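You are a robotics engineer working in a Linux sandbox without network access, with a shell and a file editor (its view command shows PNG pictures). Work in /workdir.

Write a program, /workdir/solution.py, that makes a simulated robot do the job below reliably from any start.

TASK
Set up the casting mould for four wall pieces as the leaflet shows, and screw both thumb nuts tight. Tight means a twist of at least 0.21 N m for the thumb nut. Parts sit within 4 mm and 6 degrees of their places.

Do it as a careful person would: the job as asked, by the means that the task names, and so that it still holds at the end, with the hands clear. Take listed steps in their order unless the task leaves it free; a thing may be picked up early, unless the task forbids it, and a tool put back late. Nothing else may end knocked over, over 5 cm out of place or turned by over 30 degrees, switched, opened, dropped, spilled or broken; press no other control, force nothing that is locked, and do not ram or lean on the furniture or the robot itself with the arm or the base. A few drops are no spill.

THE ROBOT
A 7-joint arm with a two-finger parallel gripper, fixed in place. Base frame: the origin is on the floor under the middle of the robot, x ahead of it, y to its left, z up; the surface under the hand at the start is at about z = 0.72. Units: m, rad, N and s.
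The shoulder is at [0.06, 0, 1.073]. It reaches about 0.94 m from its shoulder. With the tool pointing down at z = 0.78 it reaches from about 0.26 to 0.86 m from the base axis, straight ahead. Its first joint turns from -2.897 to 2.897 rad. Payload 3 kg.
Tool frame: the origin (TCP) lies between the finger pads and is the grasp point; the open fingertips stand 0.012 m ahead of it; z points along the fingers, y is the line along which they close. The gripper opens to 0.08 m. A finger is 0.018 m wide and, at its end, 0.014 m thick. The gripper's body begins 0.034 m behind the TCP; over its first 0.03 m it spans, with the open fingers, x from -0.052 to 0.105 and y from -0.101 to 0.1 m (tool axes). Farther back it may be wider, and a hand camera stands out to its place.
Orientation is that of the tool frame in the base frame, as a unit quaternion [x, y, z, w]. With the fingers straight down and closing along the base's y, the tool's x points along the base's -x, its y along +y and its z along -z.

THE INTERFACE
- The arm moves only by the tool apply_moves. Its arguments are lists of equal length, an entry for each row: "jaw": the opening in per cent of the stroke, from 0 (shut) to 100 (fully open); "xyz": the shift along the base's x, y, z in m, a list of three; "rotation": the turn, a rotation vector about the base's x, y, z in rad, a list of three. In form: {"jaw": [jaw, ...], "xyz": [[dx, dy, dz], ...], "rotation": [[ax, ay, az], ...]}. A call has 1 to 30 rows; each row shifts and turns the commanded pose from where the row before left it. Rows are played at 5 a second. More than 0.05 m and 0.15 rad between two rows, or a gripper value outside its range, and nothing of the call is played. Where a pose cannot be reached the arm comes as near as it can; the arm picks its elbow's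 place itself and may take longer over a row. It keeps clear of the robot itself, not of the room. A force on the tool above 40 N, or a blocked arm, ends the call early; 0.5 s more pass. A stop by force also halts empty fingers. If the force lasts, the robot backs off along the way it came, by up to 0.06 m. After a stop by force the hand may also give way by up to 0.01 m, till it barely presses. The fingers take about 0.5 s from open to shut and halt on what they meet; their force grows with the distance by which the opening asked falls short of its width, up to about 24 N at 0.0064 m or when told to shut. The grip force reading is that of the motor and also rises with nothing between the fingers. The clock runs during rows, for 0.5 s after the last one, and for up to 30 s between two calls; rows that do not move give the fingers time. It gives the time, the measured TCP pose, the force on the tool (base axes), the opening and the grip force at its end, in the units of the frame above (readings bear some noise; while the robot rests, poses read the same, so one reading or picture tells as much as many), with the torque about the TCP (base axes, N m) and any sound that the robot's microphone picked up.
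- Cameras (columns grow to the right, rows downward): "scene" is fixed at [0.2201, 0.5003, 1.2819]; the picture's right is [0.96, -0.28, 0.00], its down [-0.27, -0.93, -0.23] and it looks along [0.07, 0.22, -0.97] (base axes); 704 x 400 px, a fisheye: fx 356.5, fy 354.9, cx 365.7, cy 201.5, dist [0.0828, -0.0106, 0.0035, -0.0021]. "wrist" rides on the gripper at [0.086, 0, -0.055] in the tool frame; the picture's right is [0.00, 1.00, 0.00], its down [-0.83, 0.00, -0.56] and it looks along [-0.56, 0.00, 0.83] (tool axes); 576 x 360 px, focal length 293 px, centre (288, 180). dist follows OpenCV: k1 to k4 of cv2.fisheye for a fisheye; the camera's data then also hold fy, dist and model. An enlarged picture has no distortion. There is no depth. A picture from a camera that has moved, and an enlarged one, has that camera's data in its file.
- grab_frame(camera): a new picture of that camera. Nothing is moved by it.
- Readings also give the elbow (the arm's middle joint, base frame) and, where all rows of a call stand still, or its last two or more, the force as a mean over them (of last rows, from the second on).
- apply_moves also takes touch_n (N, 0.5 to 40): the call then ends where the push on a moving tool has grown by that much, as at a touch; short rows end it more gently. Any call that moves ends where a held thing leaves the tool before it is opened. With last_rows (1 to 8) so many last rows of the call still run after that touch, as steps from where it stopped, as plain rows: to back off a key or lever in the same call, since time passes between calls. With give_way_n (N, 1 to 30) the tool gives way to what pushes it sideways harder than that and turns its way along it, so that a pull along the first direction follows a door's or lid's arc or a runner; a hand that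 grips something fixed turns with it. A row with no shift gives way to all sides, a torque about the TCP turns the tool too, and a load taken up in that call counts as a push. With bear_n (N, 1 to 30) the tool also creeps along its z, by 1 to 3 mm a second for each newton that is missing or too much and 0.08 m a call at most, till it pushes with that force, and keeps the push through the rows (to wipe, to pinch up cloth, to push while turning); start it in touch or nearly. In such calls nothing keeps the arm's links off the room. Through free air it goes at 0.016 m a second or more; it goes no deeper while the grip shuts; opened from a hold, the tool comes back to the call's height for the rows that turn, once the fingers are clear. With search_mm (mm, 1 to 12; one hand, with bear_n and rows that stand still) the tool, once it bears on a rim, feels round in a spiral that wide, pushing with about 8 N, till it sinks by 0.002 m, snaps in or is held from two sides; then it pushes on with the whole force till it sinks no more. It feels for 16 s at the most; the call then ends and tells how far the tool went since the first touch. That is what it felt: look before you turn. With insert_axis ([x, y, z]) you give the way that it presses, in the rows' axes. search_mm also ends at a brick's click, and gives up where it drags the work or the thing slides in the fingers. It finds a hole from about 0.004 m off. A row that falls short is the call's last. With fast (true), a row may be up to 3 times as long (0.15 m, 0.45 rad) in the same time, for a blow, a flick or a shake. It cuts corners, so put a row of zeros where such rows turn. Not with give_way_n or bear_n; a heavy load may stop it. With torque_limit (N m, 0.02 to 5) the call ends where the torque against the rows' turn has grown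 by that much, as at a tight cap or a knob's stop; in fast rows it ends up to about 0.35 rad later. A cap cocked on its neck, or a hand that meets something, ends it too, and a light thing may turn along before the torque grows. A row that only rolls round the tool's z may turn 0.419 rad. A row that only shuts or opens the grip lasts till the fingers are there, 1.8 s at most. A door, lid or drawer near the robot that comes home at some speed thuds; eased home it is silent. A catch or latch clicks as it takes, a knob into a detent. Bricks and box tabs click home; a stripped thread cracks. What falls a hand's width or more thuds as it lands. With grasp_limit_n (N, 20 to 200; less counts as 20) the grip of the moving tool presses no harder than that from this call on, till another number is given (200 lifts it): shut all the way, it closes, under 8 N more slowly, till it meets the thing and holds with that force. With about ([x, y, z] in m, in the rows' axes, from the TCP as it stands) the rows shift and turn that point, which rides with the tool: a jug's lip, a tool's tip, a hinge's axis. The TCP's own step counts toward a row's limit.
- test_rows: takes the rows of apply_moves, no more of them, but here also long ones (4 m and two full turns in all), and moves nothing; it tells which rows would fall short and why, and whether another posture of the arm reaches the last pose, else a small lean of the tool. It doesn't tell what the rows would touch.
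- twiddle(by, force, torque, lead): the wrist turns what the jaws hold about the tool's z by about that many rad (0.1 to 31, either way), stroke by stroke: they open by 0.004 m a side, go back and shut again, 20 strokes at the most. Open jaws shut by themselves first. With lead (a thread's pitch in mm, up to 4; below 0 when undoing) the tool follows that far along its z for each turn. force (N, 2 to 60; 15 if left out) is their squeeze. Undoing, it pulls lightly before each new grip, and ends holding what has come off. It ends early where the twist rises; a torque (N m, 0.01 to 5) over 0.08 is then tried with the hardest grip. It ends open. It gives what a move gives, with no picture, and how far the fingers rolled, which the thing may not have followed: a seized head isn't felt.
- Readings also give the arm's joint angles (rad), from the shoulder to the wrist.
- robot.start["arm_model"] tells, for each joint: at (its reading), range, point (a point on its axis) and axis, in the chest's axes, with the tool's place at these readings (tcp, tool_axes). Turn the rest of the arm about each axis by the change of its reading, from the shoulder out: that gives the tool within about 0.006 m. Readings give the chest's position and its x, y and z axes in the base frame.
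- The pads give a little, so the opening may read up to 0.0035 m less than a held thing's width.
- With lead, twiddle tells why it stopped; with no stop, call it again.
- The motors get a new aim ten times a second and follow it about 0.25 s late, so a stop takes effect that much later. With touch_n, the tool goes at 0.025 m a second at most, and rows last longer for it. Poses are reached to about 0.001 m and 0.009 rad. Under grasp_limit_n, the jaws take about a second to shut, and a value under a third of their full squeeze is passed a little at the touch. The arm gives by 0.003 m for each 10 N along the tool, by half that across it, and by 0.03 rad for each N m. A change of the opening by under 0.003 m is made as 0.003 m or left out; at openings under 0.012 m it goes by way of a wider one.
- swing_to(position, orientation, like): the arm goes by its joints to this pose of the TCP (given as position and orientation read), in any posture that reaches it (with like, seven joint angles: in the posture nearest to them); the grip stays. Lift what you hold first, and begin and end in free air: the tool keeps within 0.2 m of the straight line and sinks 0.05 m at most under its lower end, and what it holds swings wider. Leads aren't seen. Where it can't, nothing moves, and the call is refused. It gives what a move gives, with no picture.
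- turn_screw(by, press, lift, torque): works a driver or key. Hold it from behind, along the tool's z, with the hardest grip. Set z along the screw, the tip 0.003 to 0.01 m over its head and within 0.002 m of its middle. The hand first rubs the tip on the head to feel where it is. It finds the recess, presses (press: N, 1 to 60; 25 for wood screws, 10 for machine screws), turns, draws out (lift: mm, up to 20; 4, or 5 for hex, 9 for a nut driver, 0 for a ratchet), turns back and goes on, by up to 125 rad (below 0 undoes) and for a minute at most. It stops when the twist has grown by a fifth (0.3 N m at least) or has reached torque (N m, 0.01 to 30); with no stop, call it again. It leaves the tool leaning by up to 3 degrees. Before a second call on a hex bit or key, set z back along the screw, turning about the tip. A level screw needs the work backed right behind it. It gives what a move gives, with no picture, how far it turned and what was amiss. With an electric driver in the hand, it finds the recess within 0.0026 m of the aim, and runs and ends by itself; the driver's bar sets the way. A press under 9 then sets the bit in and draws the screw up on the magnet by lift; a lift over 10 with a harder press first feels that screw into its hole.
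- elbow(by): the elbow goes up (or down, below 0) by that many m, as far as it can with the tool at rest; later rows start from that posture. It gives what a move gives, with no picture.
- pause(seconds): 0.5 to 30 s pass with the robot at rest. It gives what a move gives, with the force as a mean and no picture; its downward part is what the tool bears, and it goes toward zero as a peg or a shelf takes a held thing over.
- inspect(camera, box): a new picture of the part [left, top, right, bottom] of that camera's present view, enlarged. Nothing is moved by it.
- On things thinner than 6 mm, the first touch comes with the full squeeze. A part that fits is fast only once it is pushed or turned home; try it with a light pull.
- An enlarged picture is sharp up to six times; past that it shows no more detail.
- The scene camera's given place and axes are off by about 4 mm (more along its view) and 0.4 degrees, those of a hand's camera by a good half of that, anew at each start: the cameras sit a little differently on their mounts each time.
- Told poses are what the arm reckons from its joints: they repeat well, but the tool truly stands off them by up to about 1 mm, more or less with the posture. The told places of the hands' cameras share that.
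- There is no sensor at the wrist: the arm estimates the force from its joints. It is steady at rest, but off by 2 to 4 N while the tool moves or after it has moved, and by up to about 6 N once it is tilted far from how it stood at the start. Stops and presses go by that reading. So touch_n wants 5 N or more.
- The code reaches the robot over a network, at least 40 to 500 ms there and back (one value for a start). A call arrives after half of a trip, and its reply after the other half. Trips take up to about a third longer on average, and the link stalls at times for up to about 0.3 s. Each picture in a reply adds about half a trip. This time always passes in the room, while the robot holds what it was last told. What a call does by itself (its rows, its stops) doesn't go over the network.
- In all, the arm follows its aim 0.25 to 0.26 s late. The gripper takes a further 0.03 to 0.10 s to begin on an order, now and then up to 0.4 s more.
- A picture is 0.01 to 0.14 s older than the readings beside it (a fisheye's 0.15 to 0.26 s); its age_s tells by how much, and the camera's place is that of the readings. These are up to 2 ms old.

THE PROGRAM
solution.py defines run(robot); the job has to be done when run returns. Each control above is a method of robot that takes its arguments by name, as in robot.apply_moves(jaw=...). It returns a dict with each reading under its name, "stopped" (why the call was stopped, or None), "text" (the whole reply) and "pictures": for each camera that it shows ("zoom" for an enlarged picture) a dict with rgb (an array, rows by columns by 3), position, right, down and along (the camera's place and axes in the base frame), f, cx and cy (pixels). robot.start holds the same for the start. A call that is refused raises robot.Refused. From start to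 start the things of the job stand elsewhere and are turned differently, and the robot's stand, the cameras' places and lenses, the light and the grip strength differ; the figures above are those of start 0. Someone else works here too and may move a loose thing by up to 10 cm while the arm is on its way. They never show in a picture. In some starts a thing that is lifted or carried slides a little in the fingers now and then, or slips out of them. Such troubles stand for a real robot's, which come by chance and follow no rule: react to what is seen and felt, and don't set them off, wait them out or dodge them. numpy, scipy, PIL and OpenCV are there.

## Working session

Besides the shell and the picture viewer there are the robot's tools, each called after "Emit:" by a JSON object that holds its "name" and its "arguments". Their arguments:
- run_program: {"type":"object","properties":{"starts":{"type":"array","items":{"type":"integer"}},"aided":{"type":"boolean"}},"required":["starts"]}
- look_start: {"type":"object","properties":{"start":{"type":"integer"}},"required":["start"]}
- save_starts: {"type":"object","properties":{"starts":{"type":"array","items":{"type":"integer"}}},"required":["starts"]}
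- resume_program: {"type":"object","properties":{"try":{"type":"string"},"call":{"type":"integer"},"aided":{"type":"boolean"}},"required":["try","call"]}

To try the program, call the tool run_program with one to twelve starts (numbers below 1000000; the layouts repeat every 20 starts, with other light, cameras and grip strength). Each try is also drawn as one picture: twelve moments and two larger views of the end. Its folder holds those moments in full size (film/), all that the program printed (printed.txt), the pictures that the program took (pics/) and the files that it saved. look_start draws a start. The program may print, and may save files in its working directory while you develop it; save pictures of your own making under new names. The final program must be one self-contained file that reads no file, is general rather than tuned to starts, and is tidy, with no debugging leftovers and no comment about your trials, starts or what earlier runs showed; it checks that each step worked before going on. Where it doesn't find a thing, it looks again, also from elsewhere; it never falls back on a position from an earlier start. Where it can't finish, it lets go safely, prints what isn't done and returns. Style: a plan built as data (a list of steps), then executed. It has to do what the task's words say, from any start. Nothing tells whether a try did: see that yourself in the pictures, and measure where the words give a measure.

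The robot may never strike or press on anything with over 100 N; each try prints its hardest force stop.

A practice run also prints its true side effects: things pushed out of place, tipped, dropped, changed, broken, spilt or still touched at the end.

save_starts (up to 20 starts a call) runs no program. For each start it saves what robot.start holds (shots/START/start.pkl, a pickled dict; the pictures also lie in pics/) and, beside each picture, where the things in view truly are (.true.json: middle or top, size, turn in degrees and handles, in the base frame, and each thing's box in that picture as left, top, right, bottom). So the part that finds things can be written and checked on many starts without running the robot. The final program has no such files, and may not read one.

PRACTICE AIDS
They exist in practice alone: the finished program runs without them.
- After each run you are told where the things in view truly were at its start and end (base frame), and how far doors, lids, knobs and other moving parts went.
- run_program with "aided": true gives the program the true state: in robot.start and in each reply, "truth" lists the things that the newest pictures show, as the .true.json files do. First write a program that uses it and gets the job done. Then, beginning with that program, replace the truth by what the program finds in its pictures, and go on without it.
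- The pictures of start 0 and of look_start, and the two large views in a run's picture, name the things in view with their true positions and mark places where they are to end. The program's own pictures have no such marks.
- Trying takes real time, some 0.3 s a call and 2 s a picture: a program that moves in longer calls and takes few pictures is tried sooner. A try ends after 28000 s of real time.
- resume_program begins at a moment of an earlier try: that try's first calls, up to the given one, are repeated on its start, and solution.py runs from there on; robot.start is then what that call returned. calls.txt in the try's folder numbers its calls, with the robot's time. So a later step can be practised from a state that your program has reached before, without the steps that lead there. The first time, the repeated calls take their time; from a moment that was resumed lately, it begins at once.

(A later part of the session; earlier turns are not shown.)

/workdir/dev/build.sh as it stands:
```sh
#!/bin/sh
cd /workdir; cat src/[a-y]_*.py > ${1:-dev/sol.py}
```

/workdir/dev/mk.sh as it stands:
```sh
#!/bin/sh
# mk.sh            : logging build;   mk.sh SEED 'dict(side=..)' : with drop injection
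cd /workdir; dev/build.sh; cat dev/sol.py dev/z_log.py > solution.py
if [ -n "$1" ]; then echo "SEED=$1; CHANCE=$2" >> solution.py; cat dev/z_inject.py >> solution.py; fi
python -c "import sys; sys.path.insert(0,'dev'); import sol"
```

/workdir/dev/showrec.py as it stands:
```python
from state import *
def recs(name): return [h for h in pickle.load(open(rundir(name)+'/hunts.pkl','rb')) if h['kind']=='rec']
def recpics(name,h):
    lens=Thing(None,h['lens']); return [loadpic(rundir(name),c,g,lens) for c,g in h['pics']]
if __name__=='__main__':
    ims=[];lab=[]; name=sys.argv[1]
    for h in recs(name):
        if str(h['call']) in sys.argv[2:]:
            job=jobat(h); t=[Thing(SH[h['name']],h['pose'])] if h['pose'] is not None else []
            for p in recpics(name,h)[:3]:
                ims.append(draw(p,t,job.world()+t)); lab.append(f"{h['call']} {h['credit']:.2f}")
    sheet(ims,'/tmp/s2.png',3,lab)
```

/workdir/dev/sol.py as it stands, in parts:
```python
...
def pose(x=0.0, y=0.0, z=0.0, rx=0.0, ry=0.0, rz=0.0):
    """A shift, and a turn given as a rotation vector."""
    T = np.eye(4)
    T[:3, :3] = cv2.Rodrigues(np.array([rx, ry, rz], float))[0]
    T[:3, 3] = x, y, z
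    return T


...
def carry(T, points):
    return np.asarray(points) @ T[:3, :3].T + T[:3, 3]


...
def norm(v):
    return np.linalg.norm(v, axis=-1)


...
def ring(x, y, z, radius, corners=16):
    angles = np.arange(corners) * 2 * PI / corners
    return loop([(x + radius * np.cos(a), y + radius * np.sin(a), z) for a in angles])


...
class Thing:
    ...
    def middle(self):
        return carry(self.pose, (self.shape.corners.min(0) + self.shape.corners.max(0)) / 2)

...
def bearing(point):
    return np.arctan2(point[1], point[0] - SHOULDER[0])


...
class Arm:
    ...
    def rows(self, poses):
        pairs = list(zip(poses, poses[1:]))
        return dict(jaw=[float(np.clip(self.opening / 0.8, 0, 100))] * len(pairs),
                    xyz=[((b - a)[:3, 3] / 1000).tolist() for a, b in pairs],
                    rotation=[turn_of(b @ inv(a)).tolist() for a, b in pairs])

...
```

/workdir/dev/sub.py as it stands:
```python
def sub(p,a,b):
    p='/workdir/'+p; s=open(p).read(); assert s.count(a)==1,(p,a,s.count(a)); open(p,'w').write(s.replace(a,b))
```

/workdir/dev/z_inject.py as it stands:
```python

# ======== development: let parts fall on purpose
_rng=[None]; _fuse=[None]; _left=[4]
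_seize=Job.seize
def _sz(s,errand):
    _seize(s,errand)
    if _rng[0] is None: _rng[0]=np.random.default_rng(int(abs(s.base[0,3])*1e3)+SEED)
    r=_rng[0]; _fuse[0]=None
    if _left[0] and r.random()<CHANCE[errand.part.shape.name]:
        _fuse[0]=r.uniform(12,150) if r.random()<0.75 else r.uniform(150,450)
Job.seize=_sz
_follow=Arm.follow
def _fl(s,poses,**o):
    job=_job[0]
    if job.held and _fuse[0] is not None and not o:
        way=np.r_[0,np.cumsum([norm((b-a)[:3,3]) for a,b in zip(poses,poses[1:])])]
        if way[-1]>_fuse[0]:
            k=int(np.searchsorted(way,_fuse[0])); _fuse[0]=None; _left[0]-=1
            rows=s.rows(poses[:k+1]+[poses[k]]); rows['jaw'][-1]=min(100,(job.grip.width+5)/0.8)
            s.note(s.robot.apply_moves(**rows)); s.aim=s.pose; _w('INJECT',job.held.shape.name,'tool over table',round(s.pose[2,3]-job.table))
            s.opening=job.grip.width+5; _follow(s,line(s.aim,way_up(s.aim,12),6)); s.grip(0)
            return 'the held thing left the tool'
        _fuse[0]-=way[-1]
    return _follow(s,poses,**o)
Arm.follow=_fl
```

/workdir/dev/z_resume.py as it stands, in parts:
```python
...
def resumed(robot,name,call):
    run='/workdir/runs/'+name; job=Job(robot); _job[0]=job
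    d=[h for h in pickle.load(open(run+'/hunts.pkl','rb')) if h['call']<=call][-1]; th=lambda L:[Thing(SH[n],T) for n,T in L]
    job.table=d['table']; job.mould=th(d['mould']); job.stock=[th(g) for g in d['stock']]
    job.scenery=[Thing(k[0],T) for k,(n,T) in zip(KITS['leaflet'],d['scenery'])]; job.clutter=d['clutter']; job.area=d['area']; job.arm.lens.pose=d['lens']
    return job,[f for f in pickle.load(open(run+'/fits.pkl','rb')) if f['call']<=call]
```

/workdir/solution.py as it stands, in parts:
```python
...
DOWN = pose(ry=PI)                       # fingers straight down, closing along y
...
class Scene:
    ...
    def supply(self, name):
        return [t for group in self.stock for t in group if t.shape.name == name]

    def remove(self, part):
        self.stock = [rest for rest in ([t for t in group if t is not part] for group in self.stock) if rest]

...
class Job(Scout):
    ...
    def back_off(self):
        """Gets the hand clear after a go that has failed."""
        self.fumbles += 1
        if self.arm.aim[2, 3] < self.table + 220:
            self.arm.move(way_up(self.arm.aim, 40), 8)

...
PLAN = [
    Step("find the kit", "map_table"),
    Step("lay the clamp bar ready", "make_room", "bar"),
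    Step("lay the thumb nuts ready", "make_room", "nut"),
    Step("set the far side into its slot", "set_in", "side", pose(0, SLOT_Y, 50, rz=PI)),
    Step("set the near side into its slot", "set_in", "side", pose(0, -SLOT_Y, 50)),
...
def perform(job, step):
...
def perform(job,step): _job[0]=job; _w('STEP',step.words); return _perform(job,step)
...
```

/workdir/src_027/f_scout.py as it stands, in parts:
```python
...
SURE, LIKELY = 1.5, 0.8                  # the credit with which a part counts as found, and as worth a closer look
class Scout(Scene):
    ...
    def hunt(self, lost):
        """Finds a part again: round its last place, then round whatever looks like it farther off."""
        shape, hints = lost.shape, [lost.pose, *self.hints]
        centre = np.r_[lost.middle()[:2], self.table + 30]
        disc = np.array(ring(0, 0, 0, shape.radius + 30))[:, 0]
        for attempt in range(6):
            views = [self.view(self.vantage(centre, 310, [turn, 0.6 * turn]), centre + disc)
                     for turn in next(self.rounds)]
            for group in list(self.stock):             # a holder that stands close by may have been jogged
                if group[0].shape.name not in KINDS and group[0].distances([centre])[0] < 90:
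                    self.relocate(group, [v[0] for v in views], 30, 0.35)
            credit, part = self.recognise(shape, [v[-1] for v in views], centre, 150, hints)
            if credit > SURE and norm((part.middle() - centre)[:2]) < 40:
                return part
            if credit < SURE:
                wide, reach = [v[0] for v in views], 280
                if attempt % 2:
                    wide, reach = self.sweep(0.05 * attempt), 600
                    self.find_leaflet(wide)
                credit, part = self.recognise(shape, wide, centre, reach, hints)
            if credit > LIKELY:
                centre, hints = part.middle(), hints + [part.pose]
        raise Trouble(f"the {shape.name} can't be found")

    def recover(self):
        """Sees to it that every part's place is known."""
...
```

View /workdir/runs/028_start161/film.png

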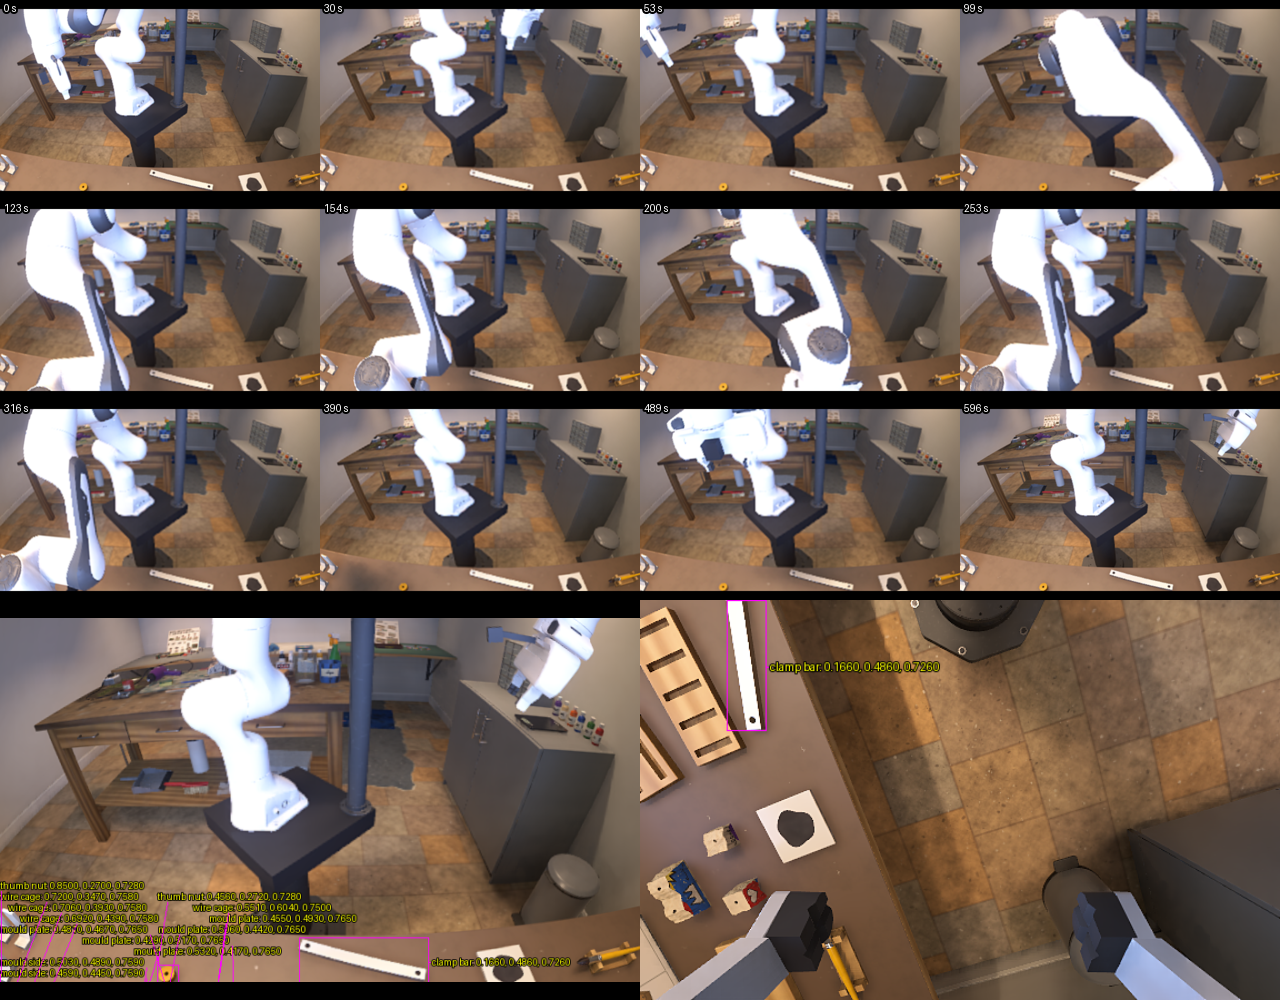

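```bash
cd /workdir; sed -n 270,318p runs/028_start161/log.txt | cut -c1-170; cd dev; python showrec.py 028_start161 262
```

```text
[201]   fit offset_from_seat plate 1 0.95 at 531.0 415.8 791.6 / -0.7 0.3 -134.9 d 0.0 -0.3 0.2 / -0.5 -0.5 0.1
[201]   offset_from_seat 0.0 -0.3 1.2 / -0.5 -0.5 0.1 (0.5s)
[201] STEP hang cage 1 in its notches
[202]     test_rows every row is in reach
[203]     test_rows every row is in reach
[203]   checked cage 0.23 from 296.6 61.4 47.4 / 0.0 -0.0 -118.5 grip 0.0 0.0 -0.5 / 0.0 -0.0 180.0 w 12 open 24 tilt 0.00 (0.9s)
[204]     apply_moves 19  t323.0 [0.7332, 0.3011, 0.8288] F [0.4, 2.0, 0.8] gap 0.0242 q1 0.476 
[205]     apply_moves 4 {'touch_n': 12} t324.4 [0.7335, 0.3, 0.8151] F [1.7, 1.7, 0.6] gap 0.0242 q1 0.475 
[207]   fit pinpoint cage holder 5 0.80 at 712.8 369.2 720.1 / -0.0 -0.0 106.6 d -0.0 0.2 0.3 / -0.0 -0.0 0.1
[207]   fit pinpoint cage 1 0.97 at 733.0 300.2 788.5 / -0.1 -0.1 -163.4 d 0.4 -0.0 0.4 / 0.1 -0.1 -0.0
[208]     apply_moves 2  t325.9 [0.7334, 0.3002, 0.8101] F [1.7, 1.2, 1.1] gap 0.0242 q1 0.473 
[208]   settle -0.4 -0.1 -0.1 / -0.2 0.1 -0.2 (0.0s)
[209]     apply_moves 7 {'touch_n': 10} t327.9 [0.733, 0.3, 0.7877] F [0.9, 1.8, 2.0] gap 0.0242 q1 0.471 
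[210]     apply_moves 3  t329.3 [0.733, 0.3, 0.7878] F [1.2, 1.1, 2.6] gap 0.0112 q1 0.471 
[211]     apply_moves 6  t331.1 [0.733, 0.3006, 0.8124] F [1.5, 1.1, -0.4] gap 0.0112 q1 0.473 
[212]     apply_moves 13  t334.4 [0.5352, 0.4629, 0.9098] F [1.9, 2.2, 1.1] gap 0.0172 q1 0.754 
[212] INJECT cage tool over table 190
[213]     apply_moves 4  t335.8 [0.5359, 0.4636, 0.9218] F [0.2, 1.3, 0.8] gap 0.0172 q1 0.752 
[214]     apply_moves 3  t337.0 [0.5358, 0.4636, 0.9217] F [0.3, 1.4, 0.8] gap 0.0 q1 0.752 
[214] !! hang cage 1 in its notches: the cage has slipped out
[215]     apply_moves 7  t339.0 [0.5358, 0.4635, 0.9615] F [1.3, 1.1, 0.6] gap 0.0 q1 0.749 
[216]     apply_moves 15  t342.9 [0.5088, 0.4761, 0.9718] F [1.1, 2.9, -0.3] gap 0.08 q1 0.815 
[219]     apply_moves 15  t346.7 [0.5146, 0.4432, 0.9716] F [0.9, 2.5, 0.8] gap 0.08 q1 0.71 
[222]     apply_moves 15  t350.6 [0.547, 0.4362, 0.9714] F [0.6, 1.0, 1.1] gap 0.08 q1 0.634 
[224]   recognise cage reach 150 credit 0.00  (6.6s)
[224]   recognise cage reach 280 credit 0.20 675.2 346.4 728.7 / -119.8 93.8 -38.0 (7.9s)
[225]     apply_moves 13  t368.4 [0.565, 0.4584, 0.9719] F [1.2, 1.7, 1.7] gap 0.08 q1 0.49 
[228]     apply_moves 18  t372.9 [0.5301, 0.435, 0.9716] F [1.5, 1.3, 0.6] gap 0.08 q1 0.668 
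[231]     apply_moves 15  t376.7 [0.5065, 0.4581, 0.972] F [1.5, 1.6, 0.2] gap 0.08 q1 0.775 
[233]   recognise cage reach 150 credit 0.00  (5.2s)
[234]     apply_moves 22  t387.0 [0.4304, -0.023, 1.1567] F [0.8, 3.5, 0.8] gap 0.08 q1 0.346 
[236]     apply_moves 11  t389.9 [0.6219, 0.0839, 1.1458] F [1.6, 1.5, 0.7] gap 0.08 q1 0.398 
[238]     apply_moves 11  t392.8 [0.4074, 0.1306, 1.1569] F [0.9, 2.3, 1.2] gap 0.08 q1 0.576 
[240]     apply_moves 11  t395.7 [0.5375, 0.3072, 1.146] F [1.1, 0.9, 0.9] gap 0.08 q1 0.653 
[242]     apply_moves 11  t398.6 [0.3233, 0.2614, 1.1569] F [2.6, 0.4, 0.3] gap 0.08 q1 0.801 
[244]     apply_moves 11  t401.4 [0.3701, 0.4758, 1.1465] F [1.2, 1.2, -0.6] gap 0.08 q1 0.895 
[246]     apply_moves 11  t404.3 [0.1933, 0.3461, 1.1565] F [1.4, 1.3, 0.6] gap 0.08 q1 1.004 
[248]     apply_moves 11  t407.2 [0.1476, 0.5609, 1.1457] F [1.6, 1.4, 1.1] gap 0.08 q1 1.127 
[250]     apply_moves 11  t410.1 [0.0395, 0.3707, 1.1569] F [2.2, 2.0, 1.6] gap 0.08 q1 1.216 
[252]     apply_moves 11  t413.0 [-0.0891, 0.5478, 1.146] F [1.5, 0.6, -0.1] gap 0.08 q1 1.377 
[253]   fit find_leaflet leaflet 2 0.75 at 509.8 685.1 719.8 / 0.0 0.0 -55.9 d -0.6 0.7 -0.0 / 0.0 0.0 0.6
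[253]   recognise cage reach 600 credit 0.05 932.0 49.4 721.7 / 124.0 51.1 24.5 (15.0s)
[254]     apply_moves 24  t433.8 [0.5085, 0.4757, 0.9716] F [1.8, 2.4, 0.2] gap 0.08 q1 0.796 
[257]     apply_moves 15  t437.6 [0.5145, 0.4428, 0.9719] F [2.1, 1.8, 0.8] gap 0.08 q1 0.691 
[260]     apply_moves 15  t441.4 [0.5475, 0.4365, 0.9713] F [0.4, 1.3, 1.5] gap 0.08 q1 0.62 
[262]   recognise cage reach 150 credit 1.28 551.1 603.6 720.4 / 84.1 158.6 1.4 (6.0s)
[262]   recognise cage reach 280 credit 0.00  (8.0s)
[263]     apply_moves 13  t458.9 [0.5652, 0.4588, 0.9711] F [0.4, 0.7, 1.0] gap 0.08 q1 0.478 
[266]     apply_moves 18  t463.3 [0.5302, 0.435, 0.9717] F [2.2, 2.2, 0.5] gap 0.08 q1 0.656 
```

View /tmp/s2.png

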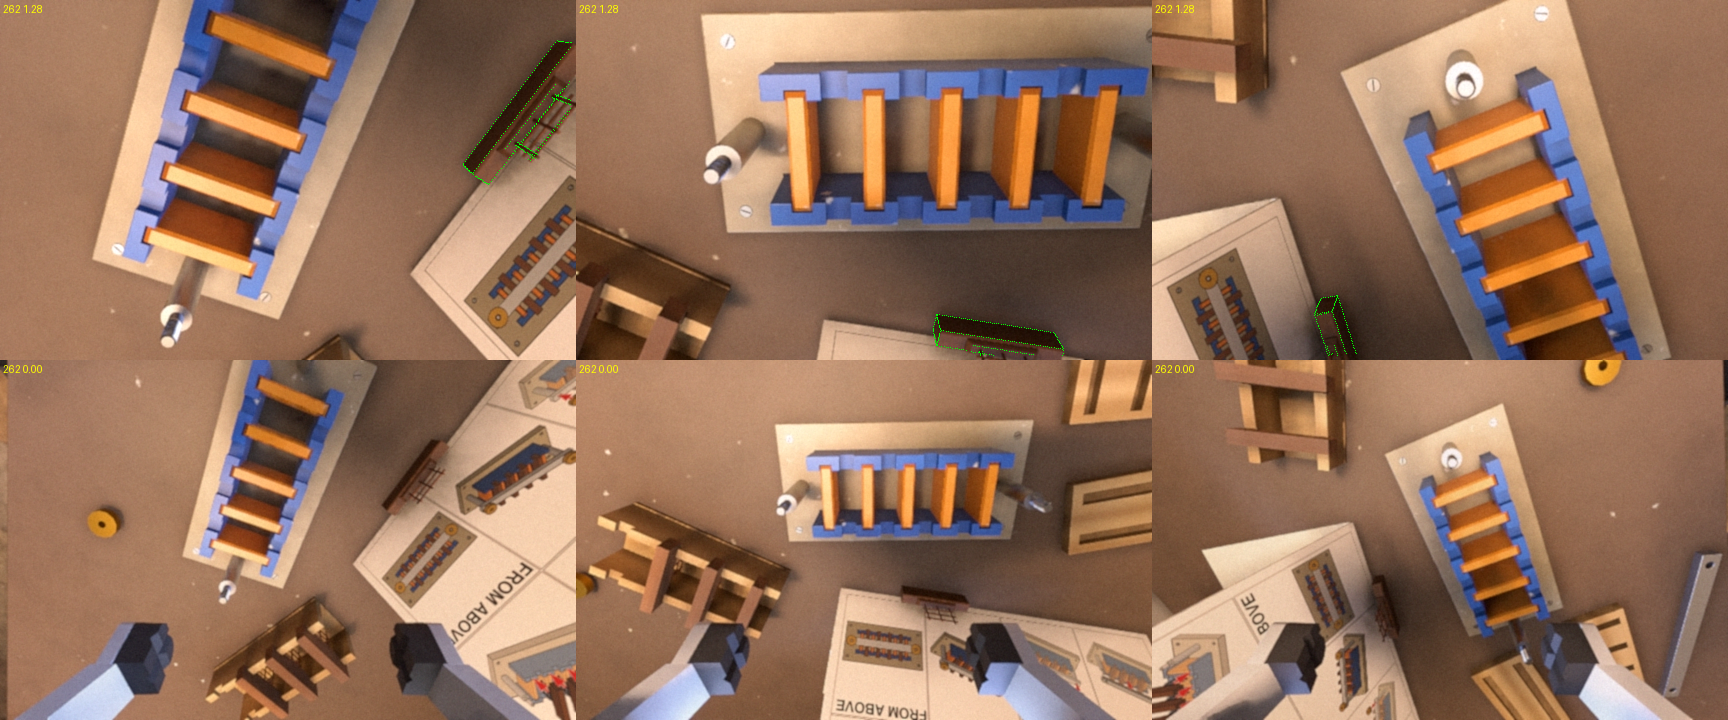

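```bash
cd /workdir; sed -n 215,386p src/b_vision.py; cat dev/t_rec.py dev/showrec.py; ls runs/028_start161/pics | sed -n 1,200p | tr '\n' ' ' | tail -c 1500
```

```text
        keep = (np.abs(ends[..., 2] - table - 90) < 94) & (norm(ends[..., :2] - centre[:2]) < reach)
        found.append(ends[(keep & (np.abs(share - 0.5) < 0.7)).all(-1)])
    ends = np.concatenate(found)
    ends = ends[norm(ends[:, 1] - ends[:, 0]) > 15]
    if not len(ends):
        return []
    points, span = np.linspace(ends[:, 0], ends[:, 1], 12, axis=1), ends[:, 1] - ends[:, 0]
    scores = np.sort([p.agreement(p.field(0.8), points, span[:, None] / 100).mean(1) for p in pictures], axis=0)
    merit, chosen = scores[-3:].mean(0) ** 2 * np.sqrt(np.minimum(norm(span), 80)), []
    while len(chosen) < count and merit.max() > 0:
        chosen.append(ends[merit.argmax()])
        merit[np.minimum(norm(ends - chosen[-1]).max(1), norm(ends[:, ::-1] - chosen[-1]).max(1)) < 5] = 0
    return chosen


def poses_on(shape, ends):
    """The poses of a shape in which one of its plain edges runs along the given one."""
    rolls = [pose(rx=angle) for angle in np.arange(0, 2 * PI, PI / 24)]
    length, poses = norm(ends[1] - ends[0]), [np.zeros((0, 4, 4))]
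    for (a, b), (start, end) in itertools.product(shape.plain, (ends, ends[::-1])):
        spare = norm(b - a) - length
        if -8 < spare < 3 * length:
            slides = np.array([pose(-x) for x in np.linspace(0, spare, int(min(abs(spare) / 3, 12)) + 2)])
            laid = frame_along(start, end - start) @ slides[:, None] @ rolls @ inv(frame_along(a, b - a))
            poses.append(laid.reshape(-1, 4, 4))
    return np.concatenate(poses)


def blobs(pictures, masks, centre, reach, size, count=10):
    """Points, level with the centre, round which the pictures show a patch of edges within their masks."""
    spots = centre + np.mgrid[-reach:reach:3, -reach:reach:3, 0:1].T[0]
    total, views = 0, 0
    for picture, mask in zip(pictures, masks):
        edges, width = norm(picture.field(1.0)) * mask, int(size * picture.f / (picture.camera[2, 3] - centre[2]))
        patch = cv2.blur(edges, (width, width)) - cv2.blur(edges, (2 * width, 2 * width))
        seen = lookup(picture.unmasked(), picture.project(spots))
        total, views = total + seen * np.sqrt(np.maximum(lookup(patch, picture.project(spots)), 0)), views + seen
    score, found = total / (views + 1), []
    for _ in range(count):
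        found.append(spots[np.unravel_index(score.argmax(), score.shape)])
        score[norm(spots - found[-1]) < size / 2] = -1
    return found


def poses_on_rim(middle):
    """The poses of a nut that stands on its rim near a point."""
    turns = np.array([pose(rz=k * PI / 10) @ pose(rx=PI / 2) @ pose(z=6) for k in range(20)])
    shifts = np.array([pose(*middle + [x, y, 0]) for x, y in itertools.product(np.arange(-8, 9, 2), repeat=2)])
    return (shifts[:, None] @ turns).reshape(-1, 4, 4)


def likely_poses(shape, families, pictures, masks, table, count=36):
    """Of some arrays of poses for a shape, those that the edges within the masks bear out best."""
    some = np.linspace(0, len(shape.points) - 1, 110).astype(int)
    eyes = Rotation.create_group("I").apply([[170, 290, 90]])
    in_sight = np.array([~Thing(shape, np.eye(4)).hides(shape.points[some], eye) for eye in eyes])
    fields = [picture.field(1.3) * mask[..., None] for picture, mask in zip(pictures, masks)]
    guesses = []
    for poses in families:
        poses = poses[(poses[:, 2, :3] @ shape.corners.T).min(1) + poses[:, 2, 3] > table - 7]
        if not len(poses):
            continue
        turns, scores = poses[:, :3, :3].transpose(0, 2, 1), 0
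        points, tangents = shape.points[some] @ turns + poses[:, None, :3, 3], shape.tangents[some] @ turns
        for picture, field in zip(pictures, fields):
            towards = (turns @ (picture.camera[:3, 3] - poses[:, :3, 3])[..., None])[..., 0]
            borne = picture.agreement(field, points, tangents) - 0.15
            scores = scores + (borne * in_sight[(towards @ eyes.T).argmax(1)]).sum(1)
        for _ in range(3):
            best = scores.argmax()
            guesses.append((scores[best], poses[best]))
            scores[norm(points - points[best]).max(1) < 10] = -np.inf
    found = []
    for score, guess in sorted(guesses, key=first, reverse=True):
        if score > 0 and not any(near(guess, other, 4, 0.12) for other in found):
            found.append(guess)
    return found[:count]


@dataclass
class Marks:
    """Model points that a picture shows, and the edges that it has next to them."""
    picture: Picture
    points: np.ndarray
    normals: np.ndarray
    pixels: np.ndarray
    weights: np.ndarray
    misses: np.ndarray

    @classmethod
    def find(cls, things, picture, world, reach):
        points, tangents = edges_of(things)
        seen = picture.shows(points, world)
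        if seen.sum() < 3:
            return None
        points, normals = points[seen], picture.normals(points[seen], tangents[seen])
        uv, scale = picture.project(points), picture.scale(points)
        limit = np.clip(reach * scale, 1.5, 25)[:, None]
        offsets = np.arange(-int(limit.max()) - 5, int(limit.max()) + 5.1, 0.5)
        lines = uv[:, None] + normals[:, None] * offsets[:, None]
        beside = (normals[:, ::-1] * [1, -1] * np.clip(0.35 * scale, 0.5, 1.5)[:, None])[:, None]
        profile = np.mean([lookup(picture.rgb, np.clip(lines + k * beside, 0, picture.size - 1))
                           for k in range(-2, 3)], 0)
        slope = 2 * norm(ndimage.gaussian_filter1d(profile, 1.6, axis=1, order=1))
        before, here, after = slope[:, :-2], slope[:, 1:-1], slope[:, 2:]
        peaks = (here >= before) & (here > after) & (np.abs(offsets[1:-1]) <= limit)
        merit = peaks * np.minimum(here, 20) * np.exp(-(offsets[1:-1] / limit) ** 2)
        at = np.arange(len(points)), merit.argmax(1)
        offset = offsets[1:-1][at[1]] + 0.25 * (before - after)[at] / ((before + after - 2 * here)[at] - 1e-9)
        weights = peaks[at] * np.clip((here[at] - 2.5) / 8, 0, 1)
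        offset = np.where(peaks[at], offset, 0)
        misses = np.where(weights > 0.1, np.abs(offset) / np.maximum(0.5 * scale, 0.8), np.inf)
        return cls(picture, carry(inv(things[0].pose), points), normals, uv + normals * offset[:, None],
                   weights, misses)

    def equations(self, anchor, pivot):
        """The misfits, and how they change with moves about the pivot and with the camera's pose."""
        to_camera, points = inv(self.picture.camera) @ anchor @ pivot, carry(inv(pivot), self.points)
        q = carry(to_camera, points)
        flat = q[:, :2] / q[:, 2:]
        misfit = ((self.picture.centre + self.picture.f * flat - self.pixels) * self.normals).sum(1)
        g = self.picture.f / q[:, 2:] * np.column_stack([self.normals, -(self.normals * flat).sum(1)])
        h = g @ to_camera[:3, :3]
        return misfit, np.hstack([h, np.cross(points, h), -g, -np.cross(q, g)])


def marks_of(things, pictures, world, reach):
    return [m for m in (Marks.find(things, p, world, reach) for p in pictures) if m]


def fit(things, pictures, world, freedom, reaches=(1.5, 0.9, 0.6), lens_freedom=(0,) * 6, given=None,
        pivot=np.eye(4)):
    """Fits a group of things to the edges in the pictures, or to the given marks.

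    freedom tells how far the group may be off, along and about the pivot's axes.
    Returns the share of its visible edges that the pictures bear out.
    """
    stiffness = 1 / np.maximum(np.r_[freedom, lens_freedom], 1e-7) ** 2
    lens, moved = pictures[0].lens, np.zeros(12)
    for reach in reaches:
        marks = given or marks_of(things, pictures, world, reach)
        for _ in range(4):
            normal, drive = np.diag(stiffness), stiffness * moved
            for m in marks:
                misfit, rates = m.equations(things[0].pose, pivot)
                slack = np.maximum(0.3 * reach * m.picture.scale(carry(things[0].pose, m.points)), 0.6)
                weighted = rates.T * (0.25 * m.weights / (1 + (misfit / slack) ** 2))
                normal, drive = normal + weighted @ rates, drive + weighted @ misfit
            step = -np.linalg.solve(normal, drive)
            anchor = things[0].pose @ pivot
            shift(things, anchor @ pose(*step[:6]) @ inv(anchor))
            lens.pose = lens.pose @ pose(*step[6:])
            moved += step
    return support(things, pictures, world)


def support(things, pictures, world):
    """The share of the things' visible edges that the pictures bear out."""
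    marks = marks_of(things, pictures, world, 1.5)
    return sum((m.misses < 1).sum() for m in marks) / max(sum(len(m.misses) for m in marks), 30)


def evidence(thing, pictures, masks, world):
    """The length of a thing's edges that a picture bears out within its mask, less that which it gainsays."""
    totals = []
    for picture, mask in zip(pictures, masks):
        for m in marks_of([thing], [picture], world + [thing], 1.5):
            uv = picture.project(carry(thing.pose, m.points))
            cells = np.round(uv / (2.5 * picture.scale(thing.middle())))
            hits, misses = (lookup(mask, uv) > 0) & (m.misses < 1), m.misses > 1.5
            totals.append(2.5 * (len(np.unique(cells[hits], axis=0)) - len(np.unique(cells[misses], axis=0))))
    return sum(totals) / max(len(totals), 3)
from t_flat import *
import time
kind=sys.argv[1]
for name in sys.argv[2:]:
  name,_,calls=name.partition(':')
  for h in recs(name):
    if h['name']!=kind or calls and str(h['call']) not in calls.split(','): continue
    job=jobat(h); pics=recpics(name,h); t=time.time()
    c,p=job.recognise(SH[kind],pics,h['centre'],h['reach'],h['hints'][:0 if kind=='cage' else 9])
    f=lambda T:'none' if T is None else f'{T[0,3]:.0f} {T[1,3]:.0f} z{T[2,3]-job.table:5.1f} up {np.round(T[2,:3],2)}'
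    print(name[-3:],h['call'],h['reach'],f"old {h['credit']:.2f}",f(h['pose']),f'| new {c:.2f}',f(p and p.pose),f'{time.time()-t:.0f}s',flush=True)
from state import *
def recs(name): return [h for h in pickle.load(open(rundir(name)+'/hunts.pkl','rb')) if h['kind']=='rec']
def recpics(name,h):
    lens=Thing(None,h['lens']); return [loadpic(rundir(name),c,g,lens) for c,g in h['pics']]
if __name__=='__main__':
    ims=[];lab=[]; name=sys.argv[1]
    for h in recs(name):
        if str(h['call']) in sys.argv[2:]:
            job=jobat(h); t=[Thing(SH[h['name']],h['pose'])] if h['pose'] is not None else []
            for p in recpics(name,h)[:3]:
                ims.append(draw(p,t,job.world()+t)); lab.append(f"{h['call']} {h['credit']:.2f}")
    sheet(ims,'/tmp/s2.png',3,lab)
.png 142_wrist.json 142_wrist.png 143_zoom.json 143_zoom.png 152_wrist.json 152_wrist.png 153_zoom.json 153_zoom.png 158_wrist.json 158_wrist.png 159_zoom.json 159_zoom.png 165_wrist.json 165_wrist.png 166_zoom.json 166_zoom.png 174_wrist.json 174_wrist.png 175_zoom.json 175_zoom.png 184_wrist.json 184_wrist.png 185_zoom.json 185_zoom.png 190_wrist.json 190_wrist.png 191_zoom.json 191_zoom.png 199_wrist.json 199_wrist.png 200_zoom.json 200_zoom.png 209_wrist.json 209_wrist.png 210_zoom.json 210_zoom.png 215_wrist.json 215_wrist.png 216_zoom.json 216_zoom.png 224_wrist.json 224_wrist.png 225_zoom.json 225_zoom.png 231_wrist.json 231_wrist.png 232_zoom.json 232_zoom.png 237_wrist.json 237_wrist.png 238_zoom.json 238_zoom.png 249_wrist.json 249_wrist.png 250_zoom.json 250_zoom.png 252_wrist.json 252_wrist.png 253_zoom.json 253_zoom.png 255_wrist.json 255_wrist.png 256_zoom.json 256_zoom.png 259_wrist.json 259_wrist.png 260_zoom.json 260_zoom.png 262_wrist.json 262_wrist.png 263_zoom.json 263_zoom.png 265_wrist.json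 265_wrist.png 266_zoom.json 266_zoom.png 268_wrist.json 268_wrist.png 271_wrist.json 271_wrist.png 273_wrist.json 273_wrist.png 275_wrist.json 275_wrist.png 277_wrist.json 277_wrist.png 279_wrist.json 279_wrist.png 281_wrist.json 281_wrist.png 283_wrist.json 283_wrist.png 285_wrist.json 285_wrist.png 288_wrist.json 288_wrist.png 290_wrist.json 290_wrist.png 291_zoom.json 291_zoom.png 294_wrist.json 294_wrist.png 295_zoom.json 295_zoom.png 297_wrist.json 297_wrist.png 
```

```bash
cd /workdir; for f in runs/02[2-8]*/log.txt; do awk -v f=$f '/recognise/{ if ($5==150 && $7>0.55 && $7<1.6) {print f, $0; n=3} else if (n>0) {print "      ", $0; n--} }' $f; done | sed 's/runs.//; s/.log.txt//' | cut -c1-130 | head -90; sed -n 170,214p src/b_vision.py
```

```text
024_start116 [339]   recognise cage reach 150 credit 1.59 473.5 526.6 738.9 / -70.8 88.4 -101.9 (7.3s)
       [348]   recognise cage reach 150 credit 1.65 473.8 526.9 738.2 / -69.1 86.1 -103.2 (8.7s)
       [370]   recognise cage reach 150 credit 2.11 453.2 542.7 739.6 / -64.0 91.5 -110.1 (9.5s)
       [398]   recognise cage reach 150 credit 2.64 477.9 321.9 730.1 / -30.9 93.3 -115.2 (8.8s)
024_start120 [345]   recognise cage reach 150 credit 1.55 469.3 138.1 727.0 / -33.6 118.4 -101.8 (8.0s)
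       [354]   recognise cage reach 150 credit 2.15 469.3 138.4 726.9 / -33.3 118.3 -101.8 (8.7s)
024_start123 [395]   recognise cage reach 150 credit 1.51 496.8 442.4 725.0 / -78.7 -56.6 53.0 (9.8s)
025_start132 [337]   recognise cage reach 150 credit 1.09 474.0 422.3 723.0 / 43.5 106.8 95.6 (6.5s)
       [357]   recognise cage reach 600 credit 0.36 763.1 76.4 734.1 / -65.5 -32.3 42.4 (15.4s)
       [366]   recognise cage reach 150 credit 0.17 420.4 435.8 732.2 / 160.5 -67.9 -27.6 (6.1s)
       [366]   recognise cage reach 280 credit 0.04 423.6 427.0 725.1 / 150.0 -61.6 -11.2 (6.8s)
025_start132 [413]   recognise cage reach 150 credit 1.02 469.9 426.6 723.8 / 43.9 106.7 95.9 (7.3s)
       [433]   recognise cage reach 600 credit 0.99 826.4 14.6 721.4 / -58.2 139.2 -59.8 (13.8s)
027_start155 [415]   recognise cage reach 150 credit 1.56 383.8 327.8 720.2 / -86.2 -156.5 -1.7 (10.5s)
       [424]   recognise cage reach 150 credit 2.23 383.8 327.4 721.3 / -85.9 -157.8 0.2 (9.4s)
       [450]   recognise cage reach 150 credit 6.09 384.5 333.9 726.5 / -65.8 -80.1 75.2 (9.6s)
       [472]   recognise cage reach 150 credit 5.95 384.2 332.5 727.2 / 76.4 -62.5 -60.5 (12.5s)
028_start158 [233]   recognise cage reach 150 credit 0.95 563.0 233.6 797.5 / 3.1 -6.9 -130.4 (6.2s)
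       [233]   recognise cage reach 280 credit 0.44 560.2 240.5 739.8 / -72.5 161.0 1.5 (7.5s)
       [242]   recognise cage reach 150 credit 3.52 562.2 233.9 772.0 / 163.2 74.9 0.5 (9.1s)
       [251]   recognise cage reach 150 credit 3.28 562.2 233.8 771.9 / 163.5 75.2 -0.1 (9.2s)
028_start161 [262]   recognise cage reach 150 credit 1.28 551.1 603.6 720.4 / 84.1 158.6 1.4 (6.0s)
       [262]   recognise cage reach 280 credit 0.00  (8.0s)
       [271]   recognise cage reach 150 credit 0.00  (6.1s)
       [291]   recognise cage reach 600 credit 0.00  (15.5s)
    for picture in pictures:
        seen = np.flatnonzero(picture.shows(points, world))
        if len(seen) < 10:
            continue
        chosen = seen[np.linspace(0, len(seen) - 1, min(len(seen), 250)).astype(int)]
        field = picture.field(max(0.7, 0.3 * coarseness * np.median(picture.scale(points[chosen]))))
        for some in (slice(k, k + 300) for k in range(0, len(grid), 300)):
            moved = carry(inv(anchor), points[chosen]) @ turns[some] + grid[some, None, :3]
            turned = tangents[chosen] @ anchor[:3, :3] @ turns[some] @ anchor[:3, :3].T
            score[some] += len(seen) * picture.agreement(field, carry(anchor, moved), turned).mean(1)
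    score *= 1 - 0.04 * (norm(grid[:, :3]) / norm(grid[0, :3])) ** 2       # in doubt, they stay where they are
    shift(things, anchor @ pose(*grid[score.argmax()]) @ inv(anchor))


def unexplained(picture, world):
    """1 where a picture has no edge of a known thing, and neither the fingers nor the leaflet."""
    mask = np.ones(picture.rgb.shape[:2], np.uint8)
    points, tangents = edges_of(world)
    seen = picture.shows(points, world, 0)
    strokes = np.stack([picture.project(points[seen] + s * tangents[seen]) for s in (-1, 1)], 1)
    cv2.polylines(mask, np.round(strokes).astype(np.int32), False, 0, 2)
    return mask * picture.unmasked([t for t in world if t.shape.name == "leaflet"])


def straight_edges(picture, mask):
    """The ends of a picture's straight edges within the mask."""
    detector = cv2.createLineSegmentDetector()
    found = [detector.detect(picture.rgb[..., k].astype(np.uint8))[0] for k in (0, 2)]
    ends = np.concatenate([np.zeros((0, 1, 4))] + [f for f in found if f is not None]).reshape(-1, 2, 2)
    ends = ends[norm(ends[:, 1] - ends[:, 0]) > 12]
    along = np.linspace(ends[:, 0], ends[:, 1], 12, axis=1)
    return ends[lookup(mask, along).mean(1) > 0.4] if len(ends) else ends


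def edges_in_space(pictures, masks, table, centre, reach, count=30):
    """The ends of the plainest straight edges that several pictures share."""
    flat, found = [straight_edges(p, mask) for p, mask in zip(pictures, masks)], []
    for i, j in itertools.permutations(range(len(pictures)), 2):
        eye, other = pictures[i].camera[:3, 3], pictures[j].camera[:3, 3]
        rays = pictures[i].rays(flat[i])
        planes = np.cross(*pictures[j].rays(flat[j]).transpose(1, 0, 2))
        depth = planes @ (other - eye) / (rays @ planes.T + 1e-12)
        ends = eye + depth.transpose(0, 2, 1)[..., None] * rays[:, None]
        span = flat[j][:, 1] - flat[j][:, 0]
        share = ((pictures[j].project(ends) - flat[j][:, :1]) * span[:, None]).sum(-1) / norm(span)[:, None] ** 2
```

```bash
cd /workdir; cat > dev/e.py <<'E'
from sub import sub
sub('src/f_scout.py','''        centre = np.r_[lost.middle()[:2], self.table + 30]
        disc = np.array(ring(0, 0, 0, shape.radius + 30))[:, 0]
        for attempt in range(6):
''','''        centre = home = np.r_[lost.middle()[:2], self.table + 30]
        disc = np.array(ring(0, 0, 0, shape.radius + 30))[:, 0]
        for attempt in range(9):
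''')
sub('src/f_scout.py','''            if credit > SURE and norm((part.middle() - centre)[:2]) < 40:
                return part
            if credit < SURE:
''','''            central = credit > LIKELY and norm((part.middle() - centre)[:2]) < 40
            if central and credit > SURE - 0.06 * attempt:
                return part
            if central or credit < LIKELY:
''')
sub('src/f_scout.py','''                centre, hints = part.middle(), hints + [part.pose]
''','''                centre, hints = part.middle(), hints + [part.pose]
            else:
                centre = carry(pose(*home, rz=bearing(home) + 2.4 * attempt), [90, 0, 0])
''')
sub('dev/z_inject.py','''rows=s.rows(poses[:k+1]+[poses[k]])''','''k=min(k,28); rows=s.rows(poses[:k+1]+[poses[k]])''')
E
python dev/e.py; sed -n '/def hunt/,/def recover/p' src/f_scout.py; cat dev/z_resume.py
```

```text
    def hunt(self, lost):
        """Finds a part again: round its last place, then round whatever looks like it farther off."""
        shape, hints = lost.shape, [lost.pose, *self.hints]
        centre = home = np.r_[lost.middle()[:2], self.table + 30]
        disc = np.array(ring(0, 0, 0, shape.radius + 30))[:, 0]
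        for attempt in range(9):
            views = [self.view(self.vantage(centre, 310, [turn, 0.6 * turn]), centre + disc)
                     for turn in next(self.rounds)]
            for group in list(self.stock):             # a holder that stands close by may have been jogged
                if group[0].shape.name not in KINDS and group[0].distances([centre])[0] < 90:
                    self.relocate(group, [v[0] for v in views], 30, 0.35)
            credit, part = self.recognise(shape, [v[-1] for v in views], centre, 150, hints)
            central = credit > LIKELY and norm((part.middle() - centre)[:2]) < 40
            if central and credit > SURE - 0.06 * attempt:
                return part
            if central or credit < LIKELY:
                wide, reach = [v[0] for v in views], 280
                if attempt % 2:
                    wide, reach = self.sweep(0.05 * attempt), 600
                    self.find_leaflet(wide)
                credit, part = self.recognise(shape, wide, centre, reach, hints)
            if credit > LIKELY:
                centre, hints = part.middle(), hints + [part.pose]
            else:
                centre = carry(pose(*home, rz=bearing(home) + 2.4 * attempt), [90, 0, 0])
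        raise Trouble(f"the {shape.name} can't be found")

    def recover(self):

# ======== development: take up the state of an earlier try
SH={s.name:s for k in KITS.values() for s,p in k}
def resumed(robot,name,call):
    run='/workdir/runs/'+name; job=Job(robot); _job[0]=job
    d=[h for h in pickle.load(open(run+'/hunts.pkl','rb')) if h['call']<=call][-1]; th=lambda L:[Thing(SH[n],T) for n,T in L]
    job.table=d['table']; job.mould=th(d['mould']); job.stock=[th(g) for g in d['stock']]
    job.scenery=[Thing(k[0],T) for k,(n,T) in zip(KITS['leaflet'],d['scenery'])]; job.clutter=d['clutter']; job.area=d['area']; job.arm.lens.pose=d['lens']
    return job,[f for f in pickle.load(open(run+'/fits.pkl','rb')) if f['call']<=call]
```

```bash
cd /workdir; cat > dev/e.py <<'E'
from sub import sub
sub('src/f_scout.py','''        for attempt in range(9):
''','''        everywhere = itertools.cycle((False, True))
        for attempt in range(9):
''')
sub('src/f_scout.py','''                if attempt % 2:
''','''                if next(everywhere):
''')
E
python dev/e.py; dev/mk.sh 6 'dict(side=0.15,plate=0.08,cage=0.3,bar=0.25,nut=0.2)'
```

```text
(no output)
```

Emit:
{"name": "run_program", "arguments": {"starts": [157,161]}}

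```text
start 157: the program ran to its end; ended at 1121 s after 425 calls; force stops 0; side effects: none; picture: runs/029_start157/film.png
truly, at the start (base frame, m): mould side middle [0.63, -0.152, 0.756], turned -126.0 degrees; mould side middle [0.669, -0.18, 0.756], turned 54.0 degrees; mould plate middle [0.6, 0.009, 0.75], turned -126.0 degrees; mould plate middle [0.574, -0.026, 0.75], turned -126.0 degrees; mould plate middle [0.548, -0.062, 0.75], turned -126.0 degrees; mould plate middle [0.522, -0.097, 0.75], turned -126.0 degrees; mould plate middle [0.496, -0.133, 0.75], turned -126.0 degrees; wire cage middle [0.251, -0.529, 0.758], turned -124.0 degrees; wire cage middle [0.224, -0.569, 0.758], turned -124.0 degrees; wire cage middle [0.197, -0.608, 0.758], turned -124.0 degrees; wire cage middle [0.17, -0.648, 0.758], turned -124.0 degrees; clamp bar middle [0.252, -0.208, 0.726], turned 40.0 degrees; thumb nut middle [0.158, -0.491, 0.728], turned -9.0 degrees; thumb nut middle [0.08, -0.541, 0.728], turned 40.0 degrees; cage holder middle [0.211, -0.589, 0.746], turned -124.0 degrees; orange wall segment middle [-0.09, -0.588, 0.766], turned -139.0 degrees
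truly, at the end (base frame, m): mould side middle [0.374, -0.317, 0.759], turned -135.0 degrees; mould side middle [0.418, -0.361, 0.759], turned 45.0 degrees; mould plate middle [0.345, -0.39, 0.765], turned -135.0 degrees; mould plate middle [0.448, -0.289, 0.765], turned -135.0 degrees; mould plate middle [0.371, -0.365, 0.765], turned -135.0 degrees; mould plate middle [0.422, -0.314, 0.765], turned -135.0 degrees; mould plate middle [0.397, -0.34, 0.765], turned -135.0 degrees; wire cage middle [0.358, -0.378, 0.774], turned -135.0 degrees; wire cage middle [0.384, -0.352, 0.774], turned -135.0 degrees; wire cage middle [0.41, -0.327, 0.774], turned -135.0 degrees; wire cage middle [0.435, -0.301, 0.774], turned -135.0 degrees; clamp bar middle [0.397, -0.339, 0.81], turned 45.0 degrees; thumb nut middle [0.322, -0.413, 0.824], turned -5.0 degrees; thumb nut middle [0.47, -0.266, 0.824], turned 85.0 degrees; leaflet middle [0.606, -0.495, 0.853], turned -140.0 degrees; cage holder middle [0.211, -0.589, 0.746], turned -124.0 degrees
[251] hang cage 3 in its notches: the cage has slipped out
[276] hang cage 4 in its notches: the cage has slipped out
[425] The mould is set up and both thumb nuts are tight.

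start 161: the program ran to its end; ended at 1018 s after 450 calls; force stops 0; side effects: none; picture: runs/029_start161/film.png
truly, at the start (base frame, m): mould side middle [0.281, 0.67, 0.756], turned -35.0 degrees; mould side middle [0.308, 0.71, 0.756], turned 145.0 degrees; mould plate middle [0.155, 0.641, 0.75], turned -41.0 degrees; mould plate middle [0.188, 0.612, 0.75], turned -41.0 degrees; mould plate middle [0.221, 0.583, 0.75], turned -41.0 degrees; mould plate middle [0.254, 0.554, 0.75], turned -41.0 degrees; mould plate middle [0.287, 0.524, 0.75], turned -41.0 degrees; wire cage middle [0.692, 0.439, 0.758], turned -73.0 degrees; wire cage middle [0.706, 0.393, 0.758], turned -73.0 degrees; wire cage middle [0.72, 0.347, 0.758], turned -73.0 degrees; wire cage middle [0.734, 0.301, 0.758], turned -73.0 degrees; clamp bar middle [0.166, 0.486, 0.726], turned -62.0 degrees; thumb nut middle [0.456, 0.272, 0.728], turned 93.0 degrees; thumb nut middle [0.85, 0.27, 0.728], turned -25.0 degrees
truly, at the end (base frame, m): mould side middle [0.459, 0.445, 0.759], turned -45.0 degrees; mould side middle [0.503, 0.489, 0.759], turned 135.0 degrees; mould plate middle [0.532, 0.416, 0.765], turned -45.0 degrees; mould plate middle [0.43, 0.518, 0.765], turned -45.0 degrees; mould plate middle [0.507, 0.442, 0.765], turned -45.0 degrees; mould plate middle [0.455, 0.493, 0.765], turned -45.0 degrees; mould plate middle [0.481, 0.467, 0.765], turned -45.0 degrees; wire cage middle [0.519, 0.428, 0.774], turned -45.0 degrees; wire cage middle [0.494, 0.454, 0.774], turned -45.0 degrees; wire cage middle [0.468, 0.48, 0.774], turned -45.0 degrees; wire cage middle [0.442, 0.505, 0.774], turned -45.0 degrees; clamp bar middle [0.481, 0.467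, 0.81], turned -45.0 degrees; thumb nut middle [0.407, 0.54, 0.824], turned 127.0 degrees; thumb nut middle [0.554, 0.393, 0.824], turned -160.0 degrees; leaflet middle [0.587, 0.739, 0.853], turned -56.0 degrees; cage holder middle [0.713, 0.37, 0.746], turned -73.0 degrees
[85] set the near side into its slot: the side has slipped out
[175] set plate 3 into its grooves: the plate has slipped out
[450] The mould is set up and both thumb nuts are tight.
```

```bash
cd /workdir; dev/mk.sh; cat dev/z_resume.py >> solution.py; cat >> solution.py <<'E'
def _run(robot):
    job,_=resumed(robot,'028_start161',214)
    part=min(job.supply('cage'),key=lambda t:norm(t.pose[:2,3]-[733,300])); job.remove(part)
    job.hints=[part.pose]; part.pose=job.arm.pose@DOWN; job.lost=part; job.back_off()
    perform(job,[s for s in PLAN if s.part=='cage'][0])
E
```

```text
(no output)
```

Emit:
{"name": "resume_program", "arguments": {"try": "028_start161", "call": 214}}

```text
start 161: the program ran to its end; ended at 693 s after 158 calls; force stops 0; side effects: none; picture: runs/030_start161/film.png
truly, at the start (base frame, m): mould side middle [0.281, 0.67, 0.756], turned -35.0 degrees; mould side middle [0.308, 0.71, 0.756], turned 145.0 degrees; mould plate middle [0.155, 0.641, 0.75], turned -41.0 degrees; mould plate middle [0.188, 0.612, 0.75], turned -41.0 degrees; mould plate middle [0.221, 0.583, 0.75], turned -41.0 degrees; mould plate middle [0.254, 0.554, 0.75], turned -41.0 degrees; mould plate middle [0.287, 0.524, 0.75], turned -41.0 degrees; wire cage middle [0.692, 0.439, 0.758], turned -73.0 degrees; wire cage middle [0.706, 0.393, 0.758], turned -73.0 degrees; wire cage middle [0.72, 0.347, 0.758], turned -73.0 degrees; wire cage middle [0.734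, 0.301, 0.758], turned -73.0 degrees; clamp bar middle [0.166, 0.486, 0.726], turned -62.0 degrees; thumb nut middle [0.456, 0.272, 0.728], turned 93.0 degrees; thumb nut middle [0.85, 0.27, 0.728], turned -25.0 degrees
truly, at the end (base frame, m): mould side middle [0.459, 0.445, 0.759], turned -45.0 degrees; mould side middle [0.503, 0.489, 0.759], turned 135.0 degrees; mould plate middle [0.532, 0.417, 0.765], turned -45.0 degrees; mould plate middle [0.429, 0.517, 0.765], turned -45.0 degrees; mould plate middle [0.506, 0.442, 0.765], turned -45.0 degrees; mould plate middle [0.456, 0.493, 0.765], turned -45.0 degrees; mould plate middle [0.481, 0.467, 0.765], turned -45.0 degrees; wire cage middle [0.692, 0.439, 0.758], turned -73.0 degrees; wire cage middle [0.706, 0.393, 0.758], turned -73.0 degrees; wire cage middle [0.443, 0.505, 0.774], turned -45.0 degrees; wire cage middle [0.579, 0.606, 0.746], turned 42.0 degrees; clamp bar middle [0.166, 0.486, 0.726], turned -62.0 degrees; thumb nut middle [0.85, 0.27, 0.728], turned -25.0 degrees; plate holder middle [0.221, 0.583, 0.727], turned -41.0 degrees; side holder middle [0.295, 0.69, 0.727], turned -35.0 degrees; leaflet middle [0.595, 0.744, 0.853], turned -54.0 degrees
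[38] hang cage 1 in its notches: the cage was missed by the fingers
```

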